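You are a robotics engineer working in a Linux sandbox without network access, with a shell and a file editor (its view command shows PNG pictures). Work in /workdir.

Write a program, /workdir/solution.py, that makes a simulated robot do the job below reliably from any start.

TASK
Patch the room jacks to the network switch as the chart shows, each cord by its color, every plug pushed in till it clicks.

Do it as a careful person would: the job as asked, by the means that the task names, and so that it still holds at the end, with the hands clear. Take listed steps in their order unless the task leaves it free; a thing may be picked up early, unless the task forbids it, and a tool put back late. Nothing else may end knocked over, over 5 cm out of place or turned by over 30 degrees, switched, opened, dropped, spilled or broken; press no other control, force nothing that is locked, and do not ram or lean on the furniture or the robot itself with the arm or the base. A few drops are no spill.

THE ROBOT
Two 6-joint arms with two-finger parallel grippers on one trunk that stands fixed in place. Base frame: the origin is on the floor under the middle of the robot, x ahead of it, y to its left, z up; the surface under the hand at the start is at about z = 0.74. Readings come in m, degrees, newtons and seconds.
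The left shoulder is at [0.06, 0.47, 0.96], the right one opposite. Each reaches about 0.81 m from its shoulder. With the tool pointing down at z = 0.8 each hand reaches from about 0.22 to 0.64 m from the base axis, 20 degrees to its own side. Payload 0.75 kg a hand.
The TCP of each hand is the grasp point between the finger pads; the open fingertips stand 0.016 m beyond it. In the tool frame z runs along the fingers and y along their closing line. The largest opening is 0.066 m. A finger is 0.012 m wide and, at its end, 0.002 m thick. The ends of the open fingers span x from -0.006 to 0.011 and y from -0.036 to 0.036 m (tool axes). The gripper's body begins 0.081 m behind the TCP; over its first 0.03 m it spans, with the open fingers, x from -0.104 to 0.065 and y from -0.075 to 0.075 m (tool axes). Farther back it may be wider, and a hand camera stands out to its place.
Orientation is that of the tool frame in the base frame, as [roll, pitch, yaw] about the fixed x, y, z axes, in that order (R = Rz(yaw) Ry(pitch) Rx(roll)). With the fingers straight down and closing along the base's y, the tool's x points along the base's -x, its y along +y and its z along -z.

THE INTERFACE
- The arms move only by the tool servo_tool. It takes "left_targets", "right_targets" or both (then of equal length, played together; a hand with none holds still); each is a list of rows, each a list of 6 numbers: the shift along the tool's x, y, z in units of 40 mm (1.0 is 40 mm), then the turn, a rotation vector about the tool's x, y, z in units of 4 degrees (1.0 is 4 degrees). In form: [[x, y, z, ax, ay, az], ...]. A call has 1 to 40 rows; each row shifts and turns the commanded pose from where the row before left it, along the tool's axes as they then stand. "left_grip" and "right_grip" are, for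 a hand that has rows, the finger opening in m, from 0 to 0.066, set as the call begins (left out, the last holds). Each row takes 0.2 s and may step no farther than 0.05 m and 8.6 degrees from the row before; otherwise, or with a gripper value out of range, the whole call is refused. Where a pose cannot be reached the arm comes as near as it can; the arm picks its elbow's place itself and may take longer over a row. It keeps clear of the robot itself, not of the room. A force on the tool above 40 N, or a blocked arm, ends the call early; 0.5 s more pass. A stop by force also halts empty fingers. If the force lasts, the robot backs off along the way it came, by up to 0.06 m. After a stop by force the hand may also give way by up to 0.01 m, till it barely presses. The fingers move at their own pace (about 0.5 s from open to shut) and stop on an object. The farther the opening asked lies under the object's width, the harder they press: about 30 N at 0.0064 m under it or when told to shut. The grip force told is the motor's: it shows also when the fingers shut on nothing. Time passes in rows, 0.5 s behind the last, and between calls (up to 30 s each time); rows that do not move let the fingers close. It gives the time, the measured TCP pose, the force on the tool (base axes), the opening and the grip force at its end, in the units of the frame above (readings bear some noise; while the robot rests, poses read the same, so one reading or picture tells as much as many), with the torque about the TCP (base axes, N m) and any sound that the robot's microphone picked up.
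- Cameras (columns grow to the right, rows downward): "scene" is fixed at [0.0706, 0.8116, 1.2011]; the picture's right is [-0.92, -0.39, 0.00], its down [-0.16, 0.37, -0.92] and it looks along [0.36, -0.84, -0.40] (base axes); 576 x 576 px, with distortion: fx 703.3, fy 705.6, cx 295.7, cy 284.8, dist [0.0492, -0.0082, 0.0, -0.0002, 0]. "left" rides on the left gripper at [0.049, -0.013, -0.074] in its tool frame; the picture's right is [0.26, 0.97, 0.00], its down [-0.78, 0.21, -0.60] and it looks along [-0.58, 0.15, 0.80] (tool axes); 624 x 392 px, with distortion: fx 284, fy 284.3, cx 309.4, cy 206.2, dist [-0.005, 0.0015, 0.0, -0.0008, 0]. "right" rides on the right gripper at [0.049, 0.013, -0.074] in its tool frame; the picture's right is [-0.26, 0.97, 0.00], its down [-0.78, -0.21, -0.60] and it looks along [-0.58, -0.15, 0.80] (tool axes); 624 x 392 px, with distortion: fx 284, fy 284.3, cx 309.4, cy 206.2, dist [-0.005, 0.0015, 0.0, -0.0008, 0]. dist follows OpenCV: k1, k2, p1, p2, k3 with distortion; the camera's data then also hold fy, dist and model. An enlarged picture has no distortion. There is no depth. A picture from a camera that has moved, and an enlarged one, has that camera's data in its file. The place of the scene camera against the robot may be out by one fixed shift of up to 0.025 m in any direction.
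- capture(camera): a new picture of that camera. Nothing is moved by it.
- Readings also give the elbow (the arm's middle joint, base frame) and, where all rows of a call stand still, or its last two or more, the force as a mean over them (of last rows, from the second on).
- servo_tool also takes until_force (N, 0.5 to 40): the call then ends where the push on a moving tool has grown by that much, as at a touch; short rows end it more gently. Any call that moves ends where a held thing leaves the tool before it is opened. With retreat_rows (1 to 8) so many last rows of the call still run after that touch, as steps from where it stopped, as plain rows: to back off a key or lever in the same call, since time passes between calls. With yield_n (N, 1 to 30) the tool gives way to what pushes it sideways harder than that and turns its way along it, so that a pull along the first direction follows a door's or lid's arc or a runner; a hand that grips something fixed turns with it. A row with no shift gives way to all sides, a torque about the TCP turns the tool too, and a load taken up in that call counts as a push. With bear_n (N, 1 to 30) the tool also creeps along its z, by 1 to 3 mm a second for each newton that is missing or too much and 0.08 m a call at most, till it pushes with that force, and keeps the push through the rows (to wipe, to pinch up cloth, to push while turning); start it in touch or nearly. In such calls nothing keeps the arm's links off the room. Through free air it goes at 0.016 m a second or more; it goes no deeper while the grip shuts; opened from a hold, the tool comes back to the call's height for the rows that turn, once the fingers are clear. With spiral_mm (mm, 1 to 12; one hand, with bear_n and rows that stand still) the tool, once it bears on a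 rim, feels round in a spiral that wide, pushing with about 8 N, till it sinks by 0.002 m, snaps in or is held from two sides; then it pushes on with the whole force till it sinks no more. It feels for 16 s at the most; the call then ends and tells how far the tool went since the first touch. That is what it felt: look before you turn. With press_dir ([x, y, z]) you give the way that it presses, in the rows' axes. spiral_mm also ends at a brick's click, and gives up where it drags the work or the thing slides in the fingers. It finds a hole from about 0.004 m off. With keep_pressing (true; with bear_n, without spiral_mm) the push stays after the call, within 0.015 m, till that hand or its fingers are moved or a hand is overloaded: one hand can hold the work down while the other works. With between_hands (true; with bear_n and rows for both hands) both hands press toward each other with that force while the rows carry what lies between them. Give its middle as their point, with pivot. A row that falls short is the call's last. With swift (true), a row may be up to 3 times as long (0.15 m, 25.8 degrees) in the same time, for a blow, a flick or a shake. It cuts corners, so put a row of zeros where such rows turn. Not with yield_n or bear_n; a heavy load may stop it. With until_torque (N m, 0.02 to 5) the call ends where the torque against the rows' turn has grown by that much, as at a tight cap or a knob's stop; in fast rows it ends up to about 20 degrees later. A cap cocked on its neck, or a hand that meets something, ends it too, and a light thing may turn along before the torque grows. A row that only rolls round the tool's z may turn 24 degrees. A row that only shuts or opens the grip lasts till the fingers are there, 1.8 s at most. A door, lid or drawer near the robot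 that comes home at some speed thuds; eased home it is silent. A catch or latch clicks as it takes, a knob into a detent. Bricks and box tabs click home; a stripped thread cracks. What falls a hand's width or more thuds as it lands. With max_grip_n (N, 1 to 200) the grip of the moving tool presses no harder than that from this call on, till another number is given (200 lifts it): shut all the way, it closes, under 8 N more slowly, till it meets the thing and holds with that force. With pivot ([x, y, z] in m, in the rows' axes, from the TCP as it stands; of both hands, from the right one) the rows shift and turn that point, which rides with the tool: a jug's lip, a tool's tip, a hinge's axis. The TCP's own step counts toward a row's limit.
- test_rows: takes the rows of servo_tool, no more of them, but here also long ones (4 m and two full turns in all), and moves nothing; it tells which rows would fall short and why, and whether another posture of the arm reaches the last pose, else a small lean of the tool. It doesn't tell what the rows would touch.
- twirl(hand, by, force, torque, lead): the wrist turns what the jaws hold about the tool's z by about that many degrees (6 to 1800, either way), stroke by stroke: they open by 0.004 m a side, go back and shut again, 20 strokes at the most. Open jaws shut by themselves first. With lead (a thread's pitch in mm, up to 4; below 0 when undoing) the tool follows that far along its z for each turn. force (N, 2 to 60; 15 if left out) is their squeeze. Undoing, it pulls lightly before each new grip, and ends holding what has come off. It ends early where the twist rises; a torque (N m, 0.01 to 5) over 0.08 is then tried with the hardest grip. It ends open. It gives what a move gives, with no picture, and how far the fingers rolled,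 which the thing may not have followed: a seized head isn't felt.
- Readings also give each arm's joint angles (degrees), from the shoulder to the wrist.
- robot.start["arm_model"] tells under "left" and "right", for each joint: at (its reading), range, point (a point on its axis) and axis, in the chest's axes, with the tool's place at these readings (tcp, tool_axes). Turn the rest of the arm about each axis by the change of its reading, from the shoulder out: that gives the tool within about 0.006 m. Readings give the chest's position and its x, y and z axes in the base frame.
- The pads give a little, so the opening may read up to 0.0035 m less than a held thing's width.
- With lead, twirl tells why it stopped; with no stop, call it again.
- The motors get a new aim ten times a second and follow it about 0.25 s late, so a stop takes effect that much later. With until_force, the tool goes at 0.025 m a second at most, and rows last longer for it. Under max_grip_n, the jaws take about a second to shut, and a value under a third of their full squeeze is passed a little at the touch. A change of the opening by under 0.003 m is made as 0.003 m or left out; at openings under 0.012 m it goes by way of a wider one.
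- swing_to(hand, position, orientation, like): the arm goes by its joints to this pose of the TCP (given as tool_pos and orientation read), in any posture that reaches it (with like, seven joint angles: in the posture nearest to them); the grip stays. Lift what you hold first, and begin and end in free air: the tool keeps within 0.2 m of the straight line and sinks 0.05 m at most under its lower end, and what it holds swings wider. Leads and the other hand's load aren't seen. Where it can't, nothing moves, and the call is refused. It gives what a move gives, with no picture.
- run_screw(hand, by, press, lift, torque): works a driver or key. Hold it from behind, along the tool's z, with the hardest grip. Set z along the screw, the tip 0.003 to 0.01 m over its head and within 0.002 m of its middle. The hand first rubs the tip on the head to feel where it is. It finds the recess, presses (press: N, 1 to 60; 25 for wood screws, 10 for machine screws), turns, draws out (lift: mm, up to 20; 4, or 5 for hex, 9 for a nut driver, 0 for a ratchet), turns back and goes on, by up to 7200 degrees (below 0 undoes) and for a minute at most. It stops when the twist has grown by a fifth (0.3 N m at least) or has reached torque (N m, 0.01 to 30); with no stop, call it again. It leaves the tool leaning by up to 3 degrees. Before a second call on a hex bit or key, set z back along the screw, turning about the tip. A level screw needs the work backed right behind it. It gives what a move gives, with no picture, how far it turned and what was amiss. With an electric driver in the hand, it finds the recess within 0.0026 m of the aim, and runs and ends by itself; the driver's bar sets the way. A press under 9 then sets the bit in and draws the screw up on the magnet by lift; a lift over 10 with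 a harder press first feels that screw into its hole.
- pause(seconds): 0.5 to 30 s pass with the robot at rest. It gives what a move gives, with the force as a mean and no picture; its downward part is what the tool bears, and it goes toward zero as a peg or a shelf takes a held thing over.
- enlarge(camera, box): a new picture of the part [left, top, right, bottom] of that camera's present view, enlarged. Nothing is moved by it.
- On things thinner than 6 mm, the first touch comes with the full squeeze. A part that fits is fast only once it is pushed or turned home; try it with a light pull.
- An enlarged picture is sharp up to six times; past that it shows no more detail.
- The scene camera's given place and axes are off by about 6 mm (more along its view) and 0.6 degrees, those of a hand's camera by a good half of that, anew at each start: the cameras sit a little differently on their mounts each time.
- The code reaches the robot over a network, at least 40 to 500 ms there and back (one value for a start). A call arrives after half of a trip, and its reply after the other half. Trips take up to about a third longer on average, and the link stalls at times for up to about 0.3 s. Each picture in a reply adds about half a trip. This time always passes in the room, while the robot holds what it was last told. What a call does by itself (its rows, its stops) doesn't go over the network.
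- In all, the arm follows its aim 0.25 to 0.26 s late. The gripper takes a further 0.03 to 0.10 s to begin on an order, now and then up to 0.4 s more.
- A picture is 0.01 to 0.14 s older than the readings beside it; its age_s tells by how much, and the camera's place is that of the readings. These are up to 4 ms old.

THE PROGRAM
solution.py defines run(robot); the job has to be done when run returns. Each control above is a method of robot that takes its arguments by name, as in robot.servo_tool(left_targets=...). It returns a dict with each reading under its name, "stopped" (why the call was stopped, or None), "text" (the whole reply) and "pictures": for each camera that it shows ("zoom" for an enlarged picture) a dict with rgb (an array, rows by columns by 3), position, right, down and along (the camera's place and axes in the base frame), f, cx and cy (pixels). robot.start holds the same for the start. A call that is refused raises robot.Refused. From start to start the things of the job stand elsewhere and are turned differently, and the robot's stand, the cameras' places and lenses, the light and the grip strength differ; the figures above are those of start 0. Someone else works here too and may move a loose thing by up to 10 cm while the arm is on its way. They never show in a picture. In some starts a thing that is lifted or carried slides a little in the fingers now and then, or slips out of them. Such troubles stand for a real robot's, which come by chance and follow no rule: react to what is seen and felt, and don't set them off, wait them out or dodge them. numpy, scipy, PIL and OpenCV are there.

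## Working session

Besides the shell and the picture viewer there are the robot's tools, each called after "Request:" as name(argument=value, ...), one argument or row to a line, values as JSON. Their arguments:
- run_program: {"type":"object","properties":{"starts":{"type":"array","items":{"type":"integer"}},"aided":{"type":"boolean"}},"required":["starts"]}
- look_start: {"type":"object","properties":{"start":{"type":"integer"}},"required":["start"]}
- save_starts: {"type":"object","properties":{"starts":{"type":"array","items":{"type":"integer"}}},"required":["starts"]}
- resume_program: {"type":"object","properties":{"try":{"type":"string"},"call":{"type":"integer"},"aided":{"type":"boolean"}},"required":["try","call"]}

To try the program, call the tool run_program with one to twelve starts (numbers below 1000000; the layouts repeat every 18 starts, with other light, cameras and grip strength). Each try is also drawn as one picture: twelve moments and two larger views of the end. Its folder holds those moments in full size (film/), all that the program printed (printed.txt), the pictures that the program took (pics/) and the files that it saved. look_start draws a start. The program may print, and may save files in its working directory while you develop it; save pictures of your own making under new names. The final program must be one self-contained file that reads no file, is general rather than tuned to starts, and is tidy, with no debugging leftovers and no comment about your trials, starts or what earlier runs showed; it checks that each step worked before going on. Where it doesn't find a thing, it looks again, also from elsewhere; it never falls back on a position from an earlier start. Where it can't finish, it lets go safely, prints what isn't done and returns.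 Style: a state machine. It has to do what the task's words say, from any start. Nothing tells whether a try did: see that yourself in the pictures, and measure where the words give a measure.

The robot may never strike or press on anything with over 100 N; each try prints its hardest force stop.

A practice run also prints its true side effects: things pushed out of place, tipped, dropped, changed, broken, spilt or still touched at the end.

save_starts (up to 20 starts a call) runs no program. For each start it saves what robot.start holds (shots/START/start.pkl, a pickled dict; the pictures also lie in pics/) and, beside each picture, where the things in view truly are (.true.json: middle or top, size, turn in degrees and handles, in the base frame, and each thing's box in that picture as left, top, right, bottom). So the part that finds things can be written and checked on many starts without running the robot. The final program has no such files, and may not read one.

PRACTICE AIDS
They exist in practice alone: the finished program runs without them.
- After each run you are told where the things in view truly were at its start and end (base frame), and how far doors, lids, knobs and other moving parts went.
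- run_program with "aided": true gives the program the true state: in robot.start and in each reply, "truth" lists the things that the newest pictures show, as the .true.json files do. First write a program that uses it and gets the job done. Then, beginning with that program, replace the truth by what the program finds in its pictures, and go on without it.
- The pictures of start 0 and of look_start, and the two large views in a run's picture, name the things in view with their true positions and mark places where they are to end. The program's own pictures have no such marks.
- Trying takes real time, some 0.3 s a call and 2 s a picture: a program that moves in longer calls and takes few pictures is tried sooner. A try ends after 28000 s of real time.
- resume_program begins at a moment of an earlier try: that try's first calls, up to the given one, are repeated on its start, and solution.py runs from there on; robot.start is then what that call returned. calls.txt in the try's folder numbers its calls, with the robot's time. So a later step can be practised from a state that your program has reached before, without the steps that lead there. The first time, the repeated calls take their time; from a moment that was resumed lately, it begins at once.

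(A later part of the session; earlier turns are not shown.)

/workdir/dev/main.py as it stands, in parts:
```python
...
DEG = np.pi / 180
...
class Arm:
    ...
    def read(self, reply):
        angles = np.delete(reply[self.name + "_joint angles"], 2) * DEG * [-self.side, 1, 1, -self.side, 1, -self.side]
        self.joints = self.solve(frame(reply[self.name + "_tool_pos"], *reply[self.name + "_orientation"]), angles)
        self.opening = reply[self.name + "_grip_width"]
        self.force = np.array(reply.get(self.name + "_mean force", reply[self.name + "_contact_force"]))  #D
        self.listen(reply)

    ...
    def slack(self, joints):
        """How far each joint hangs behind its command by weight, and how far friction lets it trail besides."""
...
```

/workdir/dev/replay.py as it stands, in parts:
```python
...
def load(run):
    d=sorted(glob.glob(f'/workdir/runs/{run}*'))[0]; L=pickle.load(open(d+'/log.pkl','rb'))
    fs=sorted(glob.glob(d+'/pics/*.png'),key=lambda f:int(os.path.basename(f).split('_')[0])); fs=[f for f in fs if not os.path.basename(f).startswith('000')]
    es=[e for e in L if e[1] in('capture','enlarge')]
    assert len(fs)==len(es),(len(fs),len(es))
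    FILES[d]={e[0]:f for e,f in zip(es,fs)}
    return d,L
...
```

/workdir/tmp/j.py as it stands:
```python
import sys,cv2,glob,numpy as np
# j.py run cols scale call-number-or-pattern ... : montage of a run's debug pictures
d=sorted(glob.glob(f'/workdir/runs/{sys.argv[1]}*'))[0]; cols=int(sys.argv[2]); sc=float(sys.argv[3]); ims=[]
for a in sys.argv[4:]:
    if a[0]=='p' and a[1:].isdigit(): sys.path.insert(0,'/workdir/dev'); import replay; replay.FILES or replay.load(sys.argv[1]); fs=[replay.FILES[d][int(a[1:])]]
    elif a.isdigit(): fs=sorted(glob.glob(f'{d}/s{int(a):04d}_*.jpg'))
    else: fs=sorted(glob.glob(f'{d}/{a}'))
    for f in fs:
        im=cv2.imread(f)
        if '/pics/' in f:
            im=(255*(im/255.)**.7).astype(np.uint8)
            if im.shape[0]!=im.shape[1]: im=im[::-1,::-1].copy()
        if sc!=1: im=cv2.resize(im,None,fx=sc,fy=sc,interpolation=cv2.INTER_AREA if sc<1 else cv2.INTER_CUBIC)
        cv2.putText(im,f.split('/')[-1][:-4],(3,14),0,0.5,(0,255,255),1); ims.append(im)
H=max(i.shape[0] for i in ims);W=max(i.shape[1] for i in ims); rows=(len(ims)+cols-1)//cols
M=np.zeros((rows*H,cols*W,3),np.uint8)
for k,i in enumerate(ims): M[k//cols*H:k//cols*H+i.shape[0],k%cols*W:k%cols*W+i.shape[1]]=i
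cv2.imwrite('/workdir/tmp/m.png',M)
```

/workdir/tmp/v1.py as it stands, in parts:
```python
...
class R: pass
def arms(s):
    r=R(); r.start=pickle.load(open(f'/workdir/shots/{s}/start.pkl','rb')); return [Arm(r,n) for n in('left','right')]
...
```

```bash
cd /workdir && grep -h "panel \(left\|right\)" runs/024*/log.txt | awk '$5<150' | awk '{printf "%s %s %s %s; ", $1,$3,$4,$5}'; echo; sed -n '/^\[119\] PLAN/,/^\[242\] PLAN/p' runs/024_start18/log.txt | grep -v "plug \(red\|green\|blue\|yellow\)\|option\|STATE" | cut -c1-150 | head -110; python3 tmp/j.py 024_start18 3 0.66 's*nopanel*' 's05[0-8]*blocked*' 's06[2-6]*blocked*'
```

```text
[22] right 0.59 106; [60] left 0.53 54; [98] left 0.92 34; [136] left 0.91 40; [190] left 1.0 42; [259] left 0.66 52; [315] left 0.51 45; [403] left 0.84 41; [481] left 0.8 20; [512] left 0.76 53; [617] left 0.89 39; [18] right 0.76 74; [22] right 0.87 124; [33] right 0.81 130; [90] left 0.99 121; [172] left 0.94 87; [241] left 1.0 56; [292] left 0.92 79; [341] left 0.64 29; [375] left 0.73 78; [419] left 0.64 18; [452] left 0.94 49; [517] left 0.84 58; [727] left 0.66 62; [60] left 1.0 56; [145] right 0.74 42; [307] right 0.85 35; [465] right 0.57 45; [545] right 0.85 40; [697] right 0.72 73; [22] right 0.79 141; [59] left 0.98 56; [146] left 1.0 50; [267] left 0.91 40; [312] left 0.84 149; [340] left 0.45 50; [416] left 0.79 147; [548] left 0.82 147; [592] left 0.8 144; 
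[119] PLAN left red [-66.9 178.8 -43.6   0.    0.   -4.9] jack 1 grasp [  8. -25.   0.] 20 rest None 4.0
[120]    travel left miss [-0.3  1.4 -0.2] lag [ 0.22 -0.07  0.11 -0.35 -0.04  0.62] [-2.  0. -3.]
[122]   sight plug [-3.1 -0.3 -1.7 -0.6 -0.8  0.2] 0.88 0.98
[123]    travel left miss [ 1.1 -0.6  0.6] lag [ 0.04 -0.02 -0.16 -0.02 -0.01  0.25] [ 0. -3. -2.]
[125]   sight plug [-1.4 -0.3 -0.8 -0.2 -0.8  0.2] 0.9 0.97
[126]    travel left miss [-0.5  0.2 -0.1] lag [ 0.04 -0.04  0.01 -0.56 -0.04  0.57] [-2.  0. -1.]
[128]   sight plug [ 0.3 -0.2  1.  -0.3 -0.8 -0.1] 0.89 0.94
[129]    travel left miss [ 1.   1.  -0.2] lag [ 0.15  0.09  0.02  0.82  0.03 -0.92] [0. 1. 0.]
[130]   closed 0.0128 [-1.8  0.7  0.6 -0.  -0.5 -0.3] [ 1.03 -1.01 -0.08]
[131]    travel left miss [ 2.   0.5 -0.8] lag [ 0.2   0.31 -0.03  1.23 -0.28 -1.24] [ 8. -6. -4.]
[133]   held [-1.5  0.1  1.9 -1.3 -1.  -0.4] 0.86
[134]    travel left miss [-3.7  1.9 -1. ] lag [ 0.02 -0.26  0.52 -0.91  0.08  0.89] [-4.  2. -2.]
[136]   held [-1.3  0.1  1.8 -1.6 -1.4 -0.6] 0.86
[136]   panel left 0.91 40
[136]    calib misfit left [ 0.6 -2.  -1.6  0.3 -1.9  1.6]
[137]    travel left miss [ 2.2 -1.6  1.3] lag [-0.11  0.11 -0.43  0.33  0.18 -0.38] [-1.  1. -1.]
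[139]   jack [-2.3 -0.1 -1.1 -0.4  0.6 -0.8] 1.0 83
[140]    travel left miss [-0.3  0.4  0.8] lag [ 0.04 -0.18  0.07 -0.3   0.08  0.44] [-5.  4. -1.]
[142]   jack [-0.   0.1 -0.2  0.   0.4  0.1] 1.0 78
[143]    travel left miss [-0.5  0.2 -0.3] lag [ 0.07 -0.03  0.08 -0.42 -0.1   0.64] [-3.  1. -1.]
[145]   held [-1.8  0.   2.1 -1.6 -1.2 -0.5] 0.79
[146]   jack [ 0.2 -0.3  0.3 -0.1 -0.5 -0. ] 0.76 56
[146]   tip before [-7.9  0.3 -0.1  0.   0.2  0. ] [-3.  1. -1.] False
[147]    travel left miss [-0.4 -0.5  1.2] lag [-0.26 -0.12 -0.11  0.27  0.52 -0.8 ] [ 0. -1.  2.]
[147]   tip in [ 2.6 -0.4  1.2  0.1 -0.1  0.5] [ 0. -1.  2.] False
[148]   tip 3 N [ 2.8 -0.4  1.   0.  -0.1  0.3] [-13.   3.   7.] False
[149]   tip 6 N [ 5.3  0.   0.9  0.1 -0.4  0.2] [-15.   5.   6.] False
[150]   tip 10 N [ 6.7 -0.1  0.8  0.1  0.   0.1] [-23.   8.   5.] False
[151]   tip 14 N [ 9.2 -0.   0.9  0.  -0.3  0. ] [-23.   5.   6.] False
[152]   !! ['heard: snap']
[152]   tip 18 N [12.1  0.2  0.9  0.1 -0.5  0.1] [-27.   7.   5.] True
[155]    travel left miss [-0.4 -0.5 -1.5] lag [-0.16  0.16  0.2   0.7  -0.34 -0.83] [-3.  2. -4.]
[156]    travel left miss [0.5 0.4 0.1] lag [ 0.11  0.02 -0.06 -0.08 -0.01  0.17] [ 0.  0. -4.]
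[157]    travel left miss [-0.1 -0.4  1.6] lag [-0.07 -0.06 -0.22  0.04  0.22 -0.18] [-2.  1. -3.]
[158]   panel left 0.79 378
[158]    calib misfit left [ 1.   0.1 -0.5  0.5 -0.8  0.1]
[161]    calib misfit left [-0.]
[161]    calib misfit left [3.4]
[161]    calib misfit left [0.5]
[162]    travel left miss [-0.6  0.6  0.9] lag [ 0.04 -0.17  0.06 -0.11  0.14  0.15] [-1.  1. -1.]
[163]   panel left 0.82 376
[163]    calib misfit left [-0.3  0.7 -1.8  0.7  0.3  0.3]
[165]    calib misfit left [2.2]
[165]    calib misfit left [0.6]
[166]    travel left miss [ 1.1 -0.4 -1.3] lag [ 0.14  0.16  0.04 -0.03 -0.25  0.09] [ 2. -4.  1.]
[167]   panel left 0.74 444
[167]    calib misfit left [-0.5 -0.4  0.8 -0.1 -1.2 -0. ]
[173]    calib misfit left [2.5]
[173]    calib misfit left [2.1]
[173]    calib misfit left [0.9]
[173]    calib misfit left [0.6]
[173] PLAN left red [-75.5  48.7 -43.6   0.    0.  -34.3] jack 8 grasp [ -0. -18.   0.] 22 rest None 0.5
[174]    travel left miss [-0.   0.4  1.2] lag [-0.07 -0.19 -0.01  0.43  0.28 -0.4 ] [ 1.  1. -2.]
[176]   sight plug [-3.5 -3.   0.9 -0.1 -1.6  0.5] 0.87 0.99
[177]    travel left miss [-0.  -0.7  0.1] lag [ 0.04  0.    0.   -0.58 -0.18  0.8 ] [ 2. -4.  0.]
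[179]   sight plug [ 0.2 -0.2 -0.5 -0.1 -1.6 -0.1] 0.89 0.97
[180]    travel left miss [ 0.   0.3 -0.2] lag [ 0.04  0.06 -0.13 -0.16  0.27  0.13] [-0.  2. -3.]
[182]   sight plug [ 0.3 -0.3  0.3 -0.5 -2.3 -0.1] 0.87 0.92
[183]    travel left miss [-0.4  1.  -0.2] lag [ 0.03 -0.03  0.07  0.09  0.19 -0.32] [-5.  4. -3.]
[184]   closed 0.0128 [-0.1  0.3 -0.3 -0.   0.  -0.3] [ 0.61 -0.87 -0.29]
[185]    travel left miss [ 0.4 -0.2 -1.8] lag [ 0.01  0.34 -0.12  0.09 -0.11 -0.27] [ 5. -5. -2.]
[187]   held [ 1.   0.3  0.3  0.3 -2.1  0.1] 0.8
[188]    travel left miss [-1.3  1.6  0.9] lag [-0.06 -0.5   0.79  0.17 -0.22 -0.17] [-4.  7. -1.]
[190]   held [ 0.8  0.2  0.5  0.1 -2.1 -0.2] 0.8
[190]   panel left 1.0 42
[190]    calib misfit left [-7.7 -1.4  3.5  1.  -5.   1.4]
[191]    travel left miss [ 1.4 -1.7  1. ] lag [ 0.01  0.28 -0.7   0.02  0.23  0.06] [  7. -10.  -0.]
[193]   jack [ 4.1  2.  -2.  -0.2 -0.4 -0.1] 0.96 75
[194]    travel left miss [-0.6  0.4  0.1] lag [ 0.02 -0.13  0.22 -0.15 -0.04 -0.02] [-4.  4. -1.]
[196]   jack [ 0.1 -0.3 -0.1  0.1 -0.4 -0. ] 0.8 64
[197]    travel left miss [ 0.  -0.9  0. ] lag [-0.01  0.14 -0.29 -0.12  0.1   0.23] [ 10. -15.  -0.]
[199]   held [ 0.6  0.2  0.6  0.2 -2.  -0.1] 0.86
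[200]   jack [-0.5  0.5  0.1 -0.  -0.2  0. ] 0.66 49
[200]   tip before [-6.7 -1.   0.1  0.1  0.2 -0.1] [ 10. -15.  -0.] True
[201]    travel left miss [-2.  -1.   0.6] lag [-0.21 -0.16  0.2   0.01 -0.01 -0.05] [ 2. -4.  0.]
[201]   tip in [ 1.  -1.   0.6  0.   0.  -0.2] [ 2. -4.  0.] False
[202]   tip 3 N [ 1.7 -0.7  0.4  0.   0.  -0.3] [-16.  16.   2.] False
[203]   tip 6 N [ 3.4 -0.5  0.7  0.   0.  -0.3] [-20.  19.   1.] False
[204]   tip 8 N [ 4.4 -0.1  0.6  0.  -0.2 -0.4] [-19.  15.   1.] False
[207]    travel left miss [-0.2  1.6 -3. ] lag [ 0.11  0.17  0.24 -0.08 -0.12  0.31] [-4.  8. -3.]
[209]   held [ 0.9  0.1  1.1  0.  -4.5 -0.5] 0.84
[210]   jack [-2.8 -1.1  1.4  0.2 -0.8 -0.1] 0.94 50
[211]    travel left miss [-0.3 -0.1  1.8] lag [-0.01 -0.29  0.22 -0.06 -0.07 -0.19] [ 4. -6.  0.]
[213]   jack [-0.4  0.1  0.4  0.  -1.5  0.2] 0.86 63
[214]    travel left miss [-0.1  0.7 -1.9] lag [-0.01  0.16  0.06  0.13 -0.04  0.16] [-3.  6. -1.]
[216]   held [ 0.8  0.1  1.1 -0.  -4.6 -0.5] 0.88
[217]   jack [ 0.2 -0.2  0.4 -0.1 -1.2 -0.1] 0.78 62
[217]   tip before [-7.3  0.7 -1.9  0.2 -0.1 -0.1] [-3.  6. -1.] False
[218]    travel left miss [ 0.2  0.2 -0.5] lag [-0.01  0.14 -0.19  0.08  0.16  0.12] [ 0. -2. -1.]
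[218]   tip in [ 3.2  0.2 -0.5  0.2 -0.  -0.1] [ 0. -2. -1.] False
[219]   tip 3 N [ 4.9  0.7 -0.8  0.2 -0.  -0.1] [-20.  22.   1.] False
[220]   tip 10 N [ 8.1  1.1 -0.7  0.4  0.   0. ] [-27.  23.   0.] False
[221]   tip 14 N [10.   1.2 -0.8  0.3 -0.2 -0.4] [-23.   9.   3.] False
[222]   !! ['heard: snap']
[222]   tip 18 N [14.5  1.3 -0.7  0.  -0.5 -0.5] [-32.  18.   0.] True
[225]    travel left miss [ 0.5 -0.4 -2.8] lag [ 0.06  0.53 -0.5  -0.13  0.15  0.08] [ 11. -14.  -1.]
[226]    travel left miss [ 0.8 -0.1  0.9] lag [ 0.01  0.02 -0.18  0.16  0.04  0.1 ] [-4.  5. -4.]
[227]    travel left miss [0.1 1.2 1.3] lag [ 0.22 -0.22 -0.01 -0.29  0.2   0.26] [ 2. -2. -1.]
[228]   panel left 0.8 380
[228]    calib misfit left [ 3.7  0.2 -2.1  0.2 -0.8 -0. ]
[231]    calib misfit left [3.4]
[231]    calib misfit left [0.7]
[231]    calib misfit left [7.4]
[232]    travel left miss [-1.4 -0.3  1.8] lag [-0.28 -0.32  0.12  0.2  -0.03 -0.11] [-4.  6. -5.]
[233]   panel left 0.85 352
[233]    calib misfit left [ 0.7  0.6 -3.3  0.6  0.3  0.1]
[235]    calib misfit left [1.3]
[235]    calib misfit left [-4.5]
[236]    travel left miss [ 0.4 -1.2 -1.8] lag [ 0.    0.22  0.06 -0.06 -0.4  -0.06] [ 2. -4.  0.]
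[237]   panel left 0.8 454
```

View /workdir/tmp/m.png

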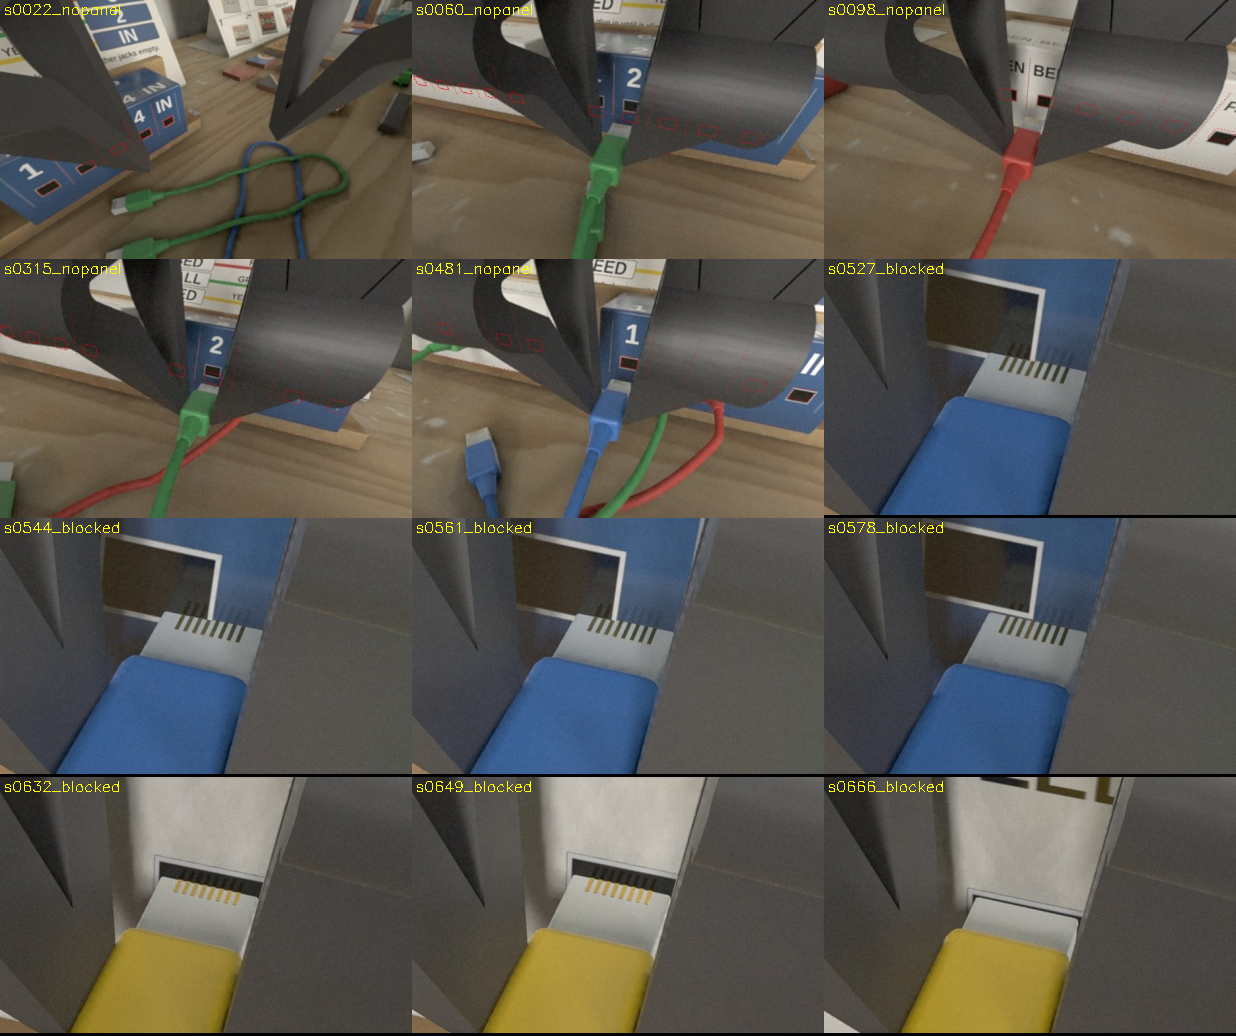

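```bash
cd /workdir && grep -l "spiral" dev/*.py; grep -n "spiral\|bear_n" dev/e*.py | cut -c1-220 | head; cat > tmp/v2.py <<'EOF'
import sys,re,pickle,glob; sys.path.insert(0,'/workdir/dev'); sys.path.insert(0,'/workdir/tmp')
from v1 import *
A={a.name:a for a in arms(0)}
for d in sorted(glob.glob('/workdir/runs/'+sys.argv[1]+'*')):
    L={e[0]:e for e in pickle.load(open(d+'/log.pkl','rb')) if e[1]!='keep'}
    state=None; R={'left':[],'right':[]}; prev={}
    for l in open(d+'/log.txt'):
        if 'STATE' in l: state=l.split()[-1]
        m=re.match(r'\[(\d+)\]\s+travel (\w+) miss \[(.*?)\] lag \[(.*?)\]',l)
        if not m: continue
        n=int(m[1]); a=A[m[2]]; lag=np.array(m[4].split(),float); a.read(L[n][3]); q1=a.joints
        k=n-1
        while L[k][1]!='servo_tool' and k>0: k-=1
        a.read(L[k][3]); q0=a.joints; dq=(q1-q0)/DEG-lag
        short=abs(dq[:3]).max()<4
        if state in('aim','take') and short and m[2] in prev and prev[m[2]][0]>=n-5: R[m[2]].append((dq,lag,prev[m[2]][1],np.array(m[3].split(),float),a.slack(q1)[1]/DEG))
        prev[m[2]]=(n,dq)
    for name,r in R.items():
        if len(r)<15: continue
        dq,lag,pq,miss,play=map(np.array,zip(*r)); print(d[-12:],name,len(r),'miss sd',miss.std(0))
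        for j in (0,1,2,4):
            out=''
            for s,ps in((1,1),(-1,-1),(1,-1),(-1,1)):
                sel=(dq[:,j]*s>.1)&(pq[:,j]*ps>.1)
                out+=f' | {s:+d} after {ps:+d}: n={sel.sum():2d} '+(f'{lag[sel,j].mean():+.2f}±{lag[sel,j].std():.2f}' if sel.sum()>1 else '          ')
            print('  j',j,f'play {play[:,j].mean():.2f}',out)
EOF
python3 tmp/v2.py 024; sed -n '/^\[512\]/,/^\[528\]/p;/^\[617\]/,/^\[667\]/p' runs/024_start18/log.txt | grep "jack\|tip\|calib\|held" | cut -c1-110;  python3 tmp/j.py 024_start18 3 0.66 515 518 522 620 623 627 637 640 644
```

```text
/024_start18 left 59 miss sd [0.85 0.91 1.  ]
  j 0 play 0.15  | +1 after +1: n=41 -0.00±0.08 | -1 after -1: n= 3 +0.01±0.13 | +1 after -1: n= 6 -0.05±0.07 | -1 after +1: n= 0           
  j 1 play 1.12  | +1 after +1: n=52 +0.01±0.14 | -1 after -1: n= 0            | +1 after -1: n= 5 -0.03±0.10 | -1 after +1: n= 0           
  j 2 play 0.40  | +1 after +1: n= 4 +0.11±0.17 | -1 after -1: n=48 -0.04±0.20 | +1 after -1: n= 0            | -1 after +1: n= 6 +0.02±0.18
  j 4 play 0.17  | +1 after +1: n=13 +0.06±0.12 | -1 after -1: n=24 -0.04±0.18 | +1 after -1: n=10 +0.05±0.14 | -1 after +1: n= 5 +0.09±0.18
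/024_start19 left 68 miss sd [1.44 1.04 1.5 ]
  j 0 play 0.15  | +1 after +1: n=42 -0.01±0.16 | -1 after -1: n=11 +0.16±0.29 | +1 after -1: n= 9 +0.04±0.09 | -1 after +1: n= 3 +0.07±0.18
  j 1 play 1.09  | +1 after +1: n=56 +0.00±0.23 | -1 after -1: n= 0            | +1 after -1: n=10 -0.01±0.16 | -1 after +1: n= 0           
  j 2 play 0.41  | +1 after +1: n=14 -0.10±0.29 | -1 after -1: n=32 -0.01±0.23 | +1 after -1: n= 2 -0.11±0.16 | -1 after +1: n=11 -0.12±0.29
  j 4 play 0.17  | +1 after +1: n= 9 +0.04±0.31 | -1 after -1: n=33 +0.01±0.23 | +1 after -1: n=12 +0.08±0.28 | -1 after +1: n= 5 +0.07±0.27
/024_start20 right 27 miss sd [0.76 0.81 1.13]
  j 0 play 0.15  | +1 after +1: n= 1            | -1 after -1: n=17 -0.02±0.09 | +1 after -1: n= 0            | -1 after +1: n= 4 -0.05±0.05
  j 1 play 1.16  | +1 after +1: n=16 +0.02±0.16 | -1 after -1: n= 1            | +1 after -1: n= 7 +0.02±0.20 | -1 after +1: n= 0           
  j 2 play 0.40  | +1 after +1: n=10 +0.00±0.34 | -1 after -1: n=10 -0.02±0.20 | +1 after -1: n= 0            | -1 after +1: n= 6 -0.02±0.27
  j 4 play 0.17  | +1 after +1: n= 2 +0.21±0.06 | -1 after -1: n=20 +0.00±0.30 | +1 after -1: n= 2 +0.36±0.04 | -1 after +1: n= 3 -0.01±0.12
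/024_start24 left 29 miss sd [1.18 0.85 1.77]
  j 0 play 0.15  | +1 after +1: n=14 +0.01±0.18 | -1 after -1: n= 6 -0.06±0.11 | +1 after -1: n= 6 -0.02±0.10 | -1 after +1: n= 1           
  j 1 play 1.07  | +1 after +1: n=23 -0.04±0.26 | -1 after -1: n= 0            | +1 after -1: n= 3 +0.13±0.29 | -1 after +1: n= 0           
  j 2 play 0.41  | +1 after +1: n= 5 +0.07±0.15 | -1 after -1: n=13 +0.01±0.22 | +1 after -1: n= 3 +0.03±0.25 | -1 after +1: n= 7 -0.18±0.31
  j 4 play 0.17  | +1 after +1: n= 0            | -1 after -1: n=16 -0.03±0.18 | +1 after -1: n= 6 +0.22±0.21 | -1 after +1: n= 2 -0.04±0.11
[512]   held [ 0.2  0.1 -0.1  0.3 -0.7 -0. ] 0.83
[512]    calib misfit left [ -0.2 -11.   -9.9  -0.2  -0.    0.1]
[515]   jack [-0.2  0.  -3.5  0.1 -1.3 -0.1] 0.67 56
[518]   jack [-0.3  0.5 -0.4  0.2 -2.1  0.1] 0.68 61
[521]   held [ 0.3  0.1 -0.1  0.3 -0.8 -0. ] 0.84
[522]   jack [ 0.7 -0.  -0.1 -0.1 -2.4  0.1] 0.55 63
[522]   tip before [-7.6 -0.2  0.4  0.2 -0.1 -0.1] [-0.  0. -2.] True
[523]   tip in [ 1.4 -0.6 -0.8 -0.   0.1 -0.2] [-8. 11. -2.] False
[524]   tip 3 N [ 4.3  1.3  0.2 -0.  -0.1  0.1] [-9.  8.  4.] False
[525]   tip 6 N [ 4.4  0.5 -0.4 -0.1  0.2  0.5] [-20.  17.   5.] False
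[526]   tip 8 N [ 4.5  0.4 -0.6 -0.1  0.4  0.3] [-20.  14.   5.] False
[617]   held [-1.5  0.1 -1.4 -0.3 -1.3 -0.5] 0.78
[617]    calib misfit left [ 1.5  4.7  0.2  0.  -0.1 -0.3]
[620]   jack [ 2.6  2.5 -0.5 -0.   0.2 -0.1] 0.87 61
[623]   jack [ 0.3  0.1 -0.6  0.  -0.   0. ] 0.83 82
[626]   held [-1.6  0.1 -1.3 -0.6 -1.8 -0.5] 0.83
[627]   jack [-0.5  0.4 -0.1  0.  -0.2  0. ] 0.71 55
[627]   tip before [-6.6 -0.6  0.3 -0.4 -0.4 -0.2] [-2.  0. -2.] False
[628]   tip in [-2.1 -0.9  0.5  0.1  0.4  0.1] [-11.   6.   2.] False
[629]   tip 3 N [-1.8 -0.9  0.5  0.2  0.3  0. ] [-10.   4.   8.] False
[630]   tip 6 N [-1.7 -0.9  0.5  0.2  0.3 -0.3] [-17.   7.   8.] False
[631]   tip 8 N [-1.6 -0.8  0.5  0.3  0.3 -0.1] [-20.  10.   8.] False
[636]   held [-1.6  0.1 -1.3 -0.4 -1.6 -0.3] 0.85
[637]   jack [ 0.2 -0.6  0.   0.   0.1 -0. ] 0.73 46
[640]   jack [ 0.2  0.6  0.4 -0.  -0.  -0. ] 0.88 91
[643]   held [-1.6  0.1 -1.3 -0.5 -1.6 -0.3] 0.84
[644]   jack [-0.3 -0.6 -0.2  0.1 -0.1  0.1] 0.73 69
[644]   tip before [-6.7  0.9 -0.1 -0.1  0.  -0. ] [-5.  6. -2.] False
[645]   tip in [-2.1  0.3  0.1  0.3  0.7  0. ] [-8.  4.  4.] False
[646]   tip 3 N [-1.8  0.1  0.   0.1  0.6  0. ] [-6. -2. 12.] False
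[647]   tip 6 N [-1.9  0.2  0.   0.3  0.5  0. ] [-12.   3.   9.] False
[648]   tip 8 N [-1.8  0.2  0.1  0.3  0.4  0. ] [-13.   1.   9.] False
[653]   held [-1.6  0.2 -1.3 -0.3 -1.7 -0.1] 0.86
[654]   jack [ 0.3  0.2 -0.  -0.  -0.  -0. ] 0.8 45
[657]   jack [-0.2  0.1  0.1 -0.2 -0.  -0.2] 0.85 84
[660]   held [-1.5  0.2 -1.3 -0.8 -2.6 -0.3] 0.77
[661]   jack [-0.6  0.3 -0.4 -0.  -0.2  0.1] 0.59 49
[661]   tip before [-6.1 -0.3  1.1 -0.5 -0.9 -0.4] [-2.  2. -1.] False
[662]   tip in [-1.3 -0.8  1.3  0.2  0.3 -0.2] [-8.  5.  1.] False
[663]   tip 3 N [ 0.2 -0.9  1.7  0.   0.  -0. ] [-6.  1.  4.] False
[664]   tip 6 N [ 1.1 -1.1  1.5 -0.1 -0.1 -0.2] [-14.   6.   4.] False
[665]   tip 8 N [ 3.3 -0.5  1.7 -0.1 -0.1 -0.4] [-18.   8.   3.] False
```

View /workdir/tmp/m.png

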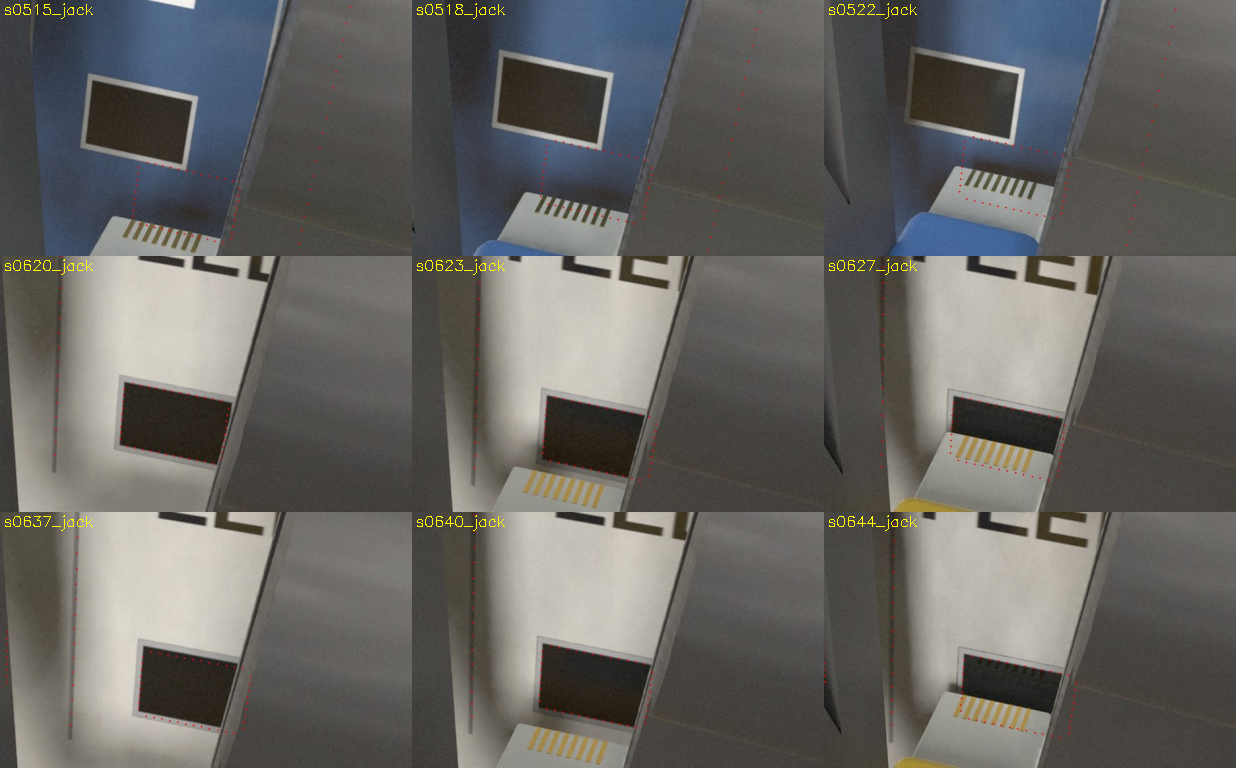

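```bash
cd /workdir && sed -n '/^\[259\]/,/^\[283\]/p' runs/024_start18/log.txt | grep "jack\|tip\|calib\|held" | cut -c1-110; echo; sed -n '/^\[581\] PLAN/,/^\[700\]/p' runs/024_start19/log.txt | grep "sight\|closed\|held\|!!\|PLAN" | cut -c1-170;  echo; sed -n '/^\[375\] PLAN/,/^\[600\]/p' runs/024_start24/log.txt | grep "sight\|closed\|held\|!!\|PLAN" | cut -c1-130; python3 tmp/j.py 024_start19 4 0.5 584 587 602 605 608 625 628 674 692 699; cp tmp/m.png tmp/a.png;  python3 tmp/j.py 024_start24 4 0.5 378 384 390 440 482 520 523 560; cp tmp/m.png tmp/b.png; python3 tmp/j.py 024_start20 4 0.5 148 313 390 555;  python3 -c "
import cv2,numpy as np
cv2.imwrite('tmp/m.png',np.vstack([cv2.imread('tmp/'+f+'.png') for f in 'abm']))"
```

```text
[259]   held [ 0.9  0.2 -1.3  0.6  3.   0.3] 0.84
[259]    calib misfit left [-14.7 -10.3  10.1   0.1   2.5   0.4]
[262]   jack [ 0.9 -0.4 -0.  -0.  -1.8  0.3] 0.56 70
[265]   jack [-0.2 -0.   0.  -0.1 -2.  -0.1] 0.55 73
[268]   held [ 0.8  0.2 -1.3  0.8  3.   0.5] 0.84
[269]   jack [ 0.2  0.3  0.4  0.  -2.2  0.1] 0.55 73
[269]   tip before [-8.9 -0.6 -2.3  0.6  0.3 -0.2] [-3.  3. -2.] True
[270]   tip in [ 2.9  0.4  0.7 -0.2  0.1  0.1] [-4.  8. -1.] False
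[271]   tip 3 N [ 9.   3.8  2.1 -0.2 -0.4  0.5] [-9. 14.  4.] False
[272]   tip 10 N [ 9.2  2.   0.8 -0.3 -0.1  0.5] [-25.  20.   6.] False
[273]   tip 14 N [ 9.4  2.   0.6 -0.2  0.   0.3] [-29.  19.   7.] False
[274]   tip 18 N [ 9.   1.1  0.5 -0.2  0.1  0.2] [-33.  22.   7.] False
[275]   tip 22 N [ 9.   1.   0.7 -0.2  0.1  0.2] [-28.  12.  -2.] False
[276]   tip 26 N [ 9.   0.7  1.1 -0.1  0.   0.3] [-35.  17.  -2.] False
[277]   tip 30 N [9.3 0.5 1.6 0.  0.1 0. ] [-35.   8.  -1.] False
[278]   tip 35 N [ 9.6  0.2  2.5 -0.1 -0.   0. ] [-36.   8.   0.] False

[581] PLAN left yellow [-176.5   -3.5  -43.6    0.     0.  -131. ] jack 10 grasp [ -0. -38.   0.] 22 rest None 6.8
[584]   sight plug [ 1.7 -7.4  0.8  1.  -0.2  1. ] 0.69 0.62
[587]   sight plug [-0.4 -2.3  1.4  1.8 -2.3  0.3] 0.6 0.55
[599] PLAN left yellow [-184.2   -7.5  -43.6    0.     0.  -134.8] jack 10 grasp [ -0. -32.   0.] 22 rest None 10.2
[602]   sight plug [-1.3 -7.1  3.6  1.8 -0.8  0.9] 0.71 0.7
[605]   sight plug [ 3.5  0.4  0.6  1.1 -2.6  3.8] 0.73 0.76
[608]   sight plug [-2.4 -0.4  4.4  5.7 -3.3 -1.1] 0.44 0.25
[610]   closed 0.005 [-4.   3.2 -6.3 -0.8 -0.   0.1] [ 5.08 -0.08  6.15]
[622] PLAN left yellow [-197.4  -25.4  -43.6    0.     0.  -137. ] jack 10 grasp [ -0. -38.   0.] 22 rest None 8.2
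[625]   sight plug [ 3.1 -5.4  0.2 -0.2 -1.5  1. ] 0.57 0.63
[628]   sight plug [-1.6 -1.1  0.5  1.  -1.4 -0.5] 0.68 0.4
[641] PLAN left yellow [-203.1  -25.6  -43.6    0.     0.  -137.8] jack 10 grasp [ -0. -32.   0.] 22 rest None 11.4
[644]   sight plug [ 20.9   0.7 -10.    6.1  -1.2   0.4] 0.53 0.75
[647]   sight plug [ 4.4 -3.4  2.6  6.4  0.7  0.5] 0.32 0.74
[660] PLAN left yellow [-204.   -30.4  -43.6    0.     0.  -138.3] jack 10 grasp [ -0. -25.   0.] 22 rest None 13.9
[663]   sight plug [-2.  -3.2  0.9  1.1 -1.8  1.2] 0.84 0.83
[666]   sight plug [-1.2  0.  -0.2  1.  -1.5  0.1] 0.83 0.84
[669]   sight plug [ 0.  -0.8 -0.2  1.2 -1.6  0.2] 0.72 0.79
[671]   closed 0.0132 [ 3.4  2.1 -2.9 -0.6  0.3 -0.3] [5.27 2.9  2.23]
[674]   held [ 5.4  0.7  1.   2.5 -3.3  0.8] 0.56
[675]   !! ['stopped in row 25 (left hand): the force on the tool passed its limit at 40 N (the readings are from after the stop); the commanded pose is now the measured 
[676]   !! ['stopped in row 9 (left hand): the force on the tool passed its limit at 40 N (the readings are from after the stop); the commanded pose is now the measured o
[685] PLAN left yellow [ -52.  -132.4  -43.6    0.     0.   -62. ] jack 10 grasp [ 28. -32.   0.] 20 rest None 3.0
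[688]   sight plug [-3.7  0.4 -0.   0.  -1.   0.3] 0.97 1.0
[691]   sight plug [ 0.   0.1 -0.2 -0.2 -1.2 -0.1] 0.97 1.0
[694]   sight plug [ 0.2 -0.1 -0.3 -0.6 -1.4 -0.1] 0.94 0.96
[696]   closed 0.0128 [-1.6  3.5 -2.  -0.2 -0.1  0.1] [-2.8   3.18  1.73]
[699]   held [ 1.3  0.  -1.3  3.7 16.   0.5] 0.6

[375] PLAN left red [ -93.4 -134.4  -43.6    0.     0.   -61.3] jack 8 grasp [ -0. -25.   0.] 22 rest None 1.6
[379]   sight plug [ 2.1 -3.1 -1.9 -0.1 -8.6  0.1] 0.67 0.99
[382]   sight plug [ 1.8  0.1  1.8 -1.  -9.7 -2.7] 0.56 0.92
[385]   sight plug [  5.1   0.7  -0.3  -2.1 -10.7  -0.6] 0.57 0.98
[387]   closed 0.0118 [-4.9 -0.5 -6.   0.  -0.6 -0.1] [-4.12  6.67  3.85]
[390]   held [-2.8  0.5 -0.9  1.5 -1.7  0.3] 0.35
[425] PLAN left red [-130.6  -91.9  -43.6    0.     0.   -71.8] jack 8 grasp [ -0. -18.   0.] 22 rest None 3.8
[429]   sight plug [ 0.7 -4.5 -0.1 -2.  -1.7  0.3] 0.53 0.87
[432]   sight plug [-4.6 -0.9  5.5 -0.6 -1.4 -0.6] 0.44 0.85
[435]   sight plug [ 1.  -0.1 -0.3  2.   1.5 -2. ] 0.53 0.77
[437]   closed 0.0129 [-1.  -0.3  0.1  0.3 -0.2  0.2] [ 2.23 -4.86 -0.45]
[440]   held [-2.2 -0.2 -0.9 -0.7 18.9 -0.9] 0.78
[478] PLAN left red [-115.  -109.6  -43.6    0.     0.   -68.8] jack 8 grasp [ -0. -25.   0.] 22 rest None 2.9
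[482]   sight plug [ 8.4  0.8  4.  -0.6  3.5  0.1] 0.33 0.55
[516] PLAN left red [-113.4 -107.2  -43.6    0.     0.   -64.5] jack 8 grasp [ -0. -18.   0.] 22 rest None 4.6
[520]   sight plug [ -3.   -3.9  15.6 -11.7   4.5   0.4] 0.47 0.8
[523]   sight plug [-8.2 -1.4  2.2  0.1  7.1 -0.3] 0.39 0.76
[557] PLAN right red [-113.2 -107.4  -43.6    0.     0.   -65. ] jack 8 grasp [-0.  0.  0.] 16 rest [-115.  -140.   -43.6    0.   
[560]   sight plug [ 8.3 -7.2 -5.5 11.4  3.7  0.4] 0.38 0.89
[594] PLAN left red [-113.7 -111.8  -43.6    0.     0.   -66.5] jack 8 grasp [ -0. -25.   0.] 20 rest None 7.1
[597]   sight plug [-4.5 -0.3 10.8 -7.8  5.3  1.9] 0.4 0.78
```

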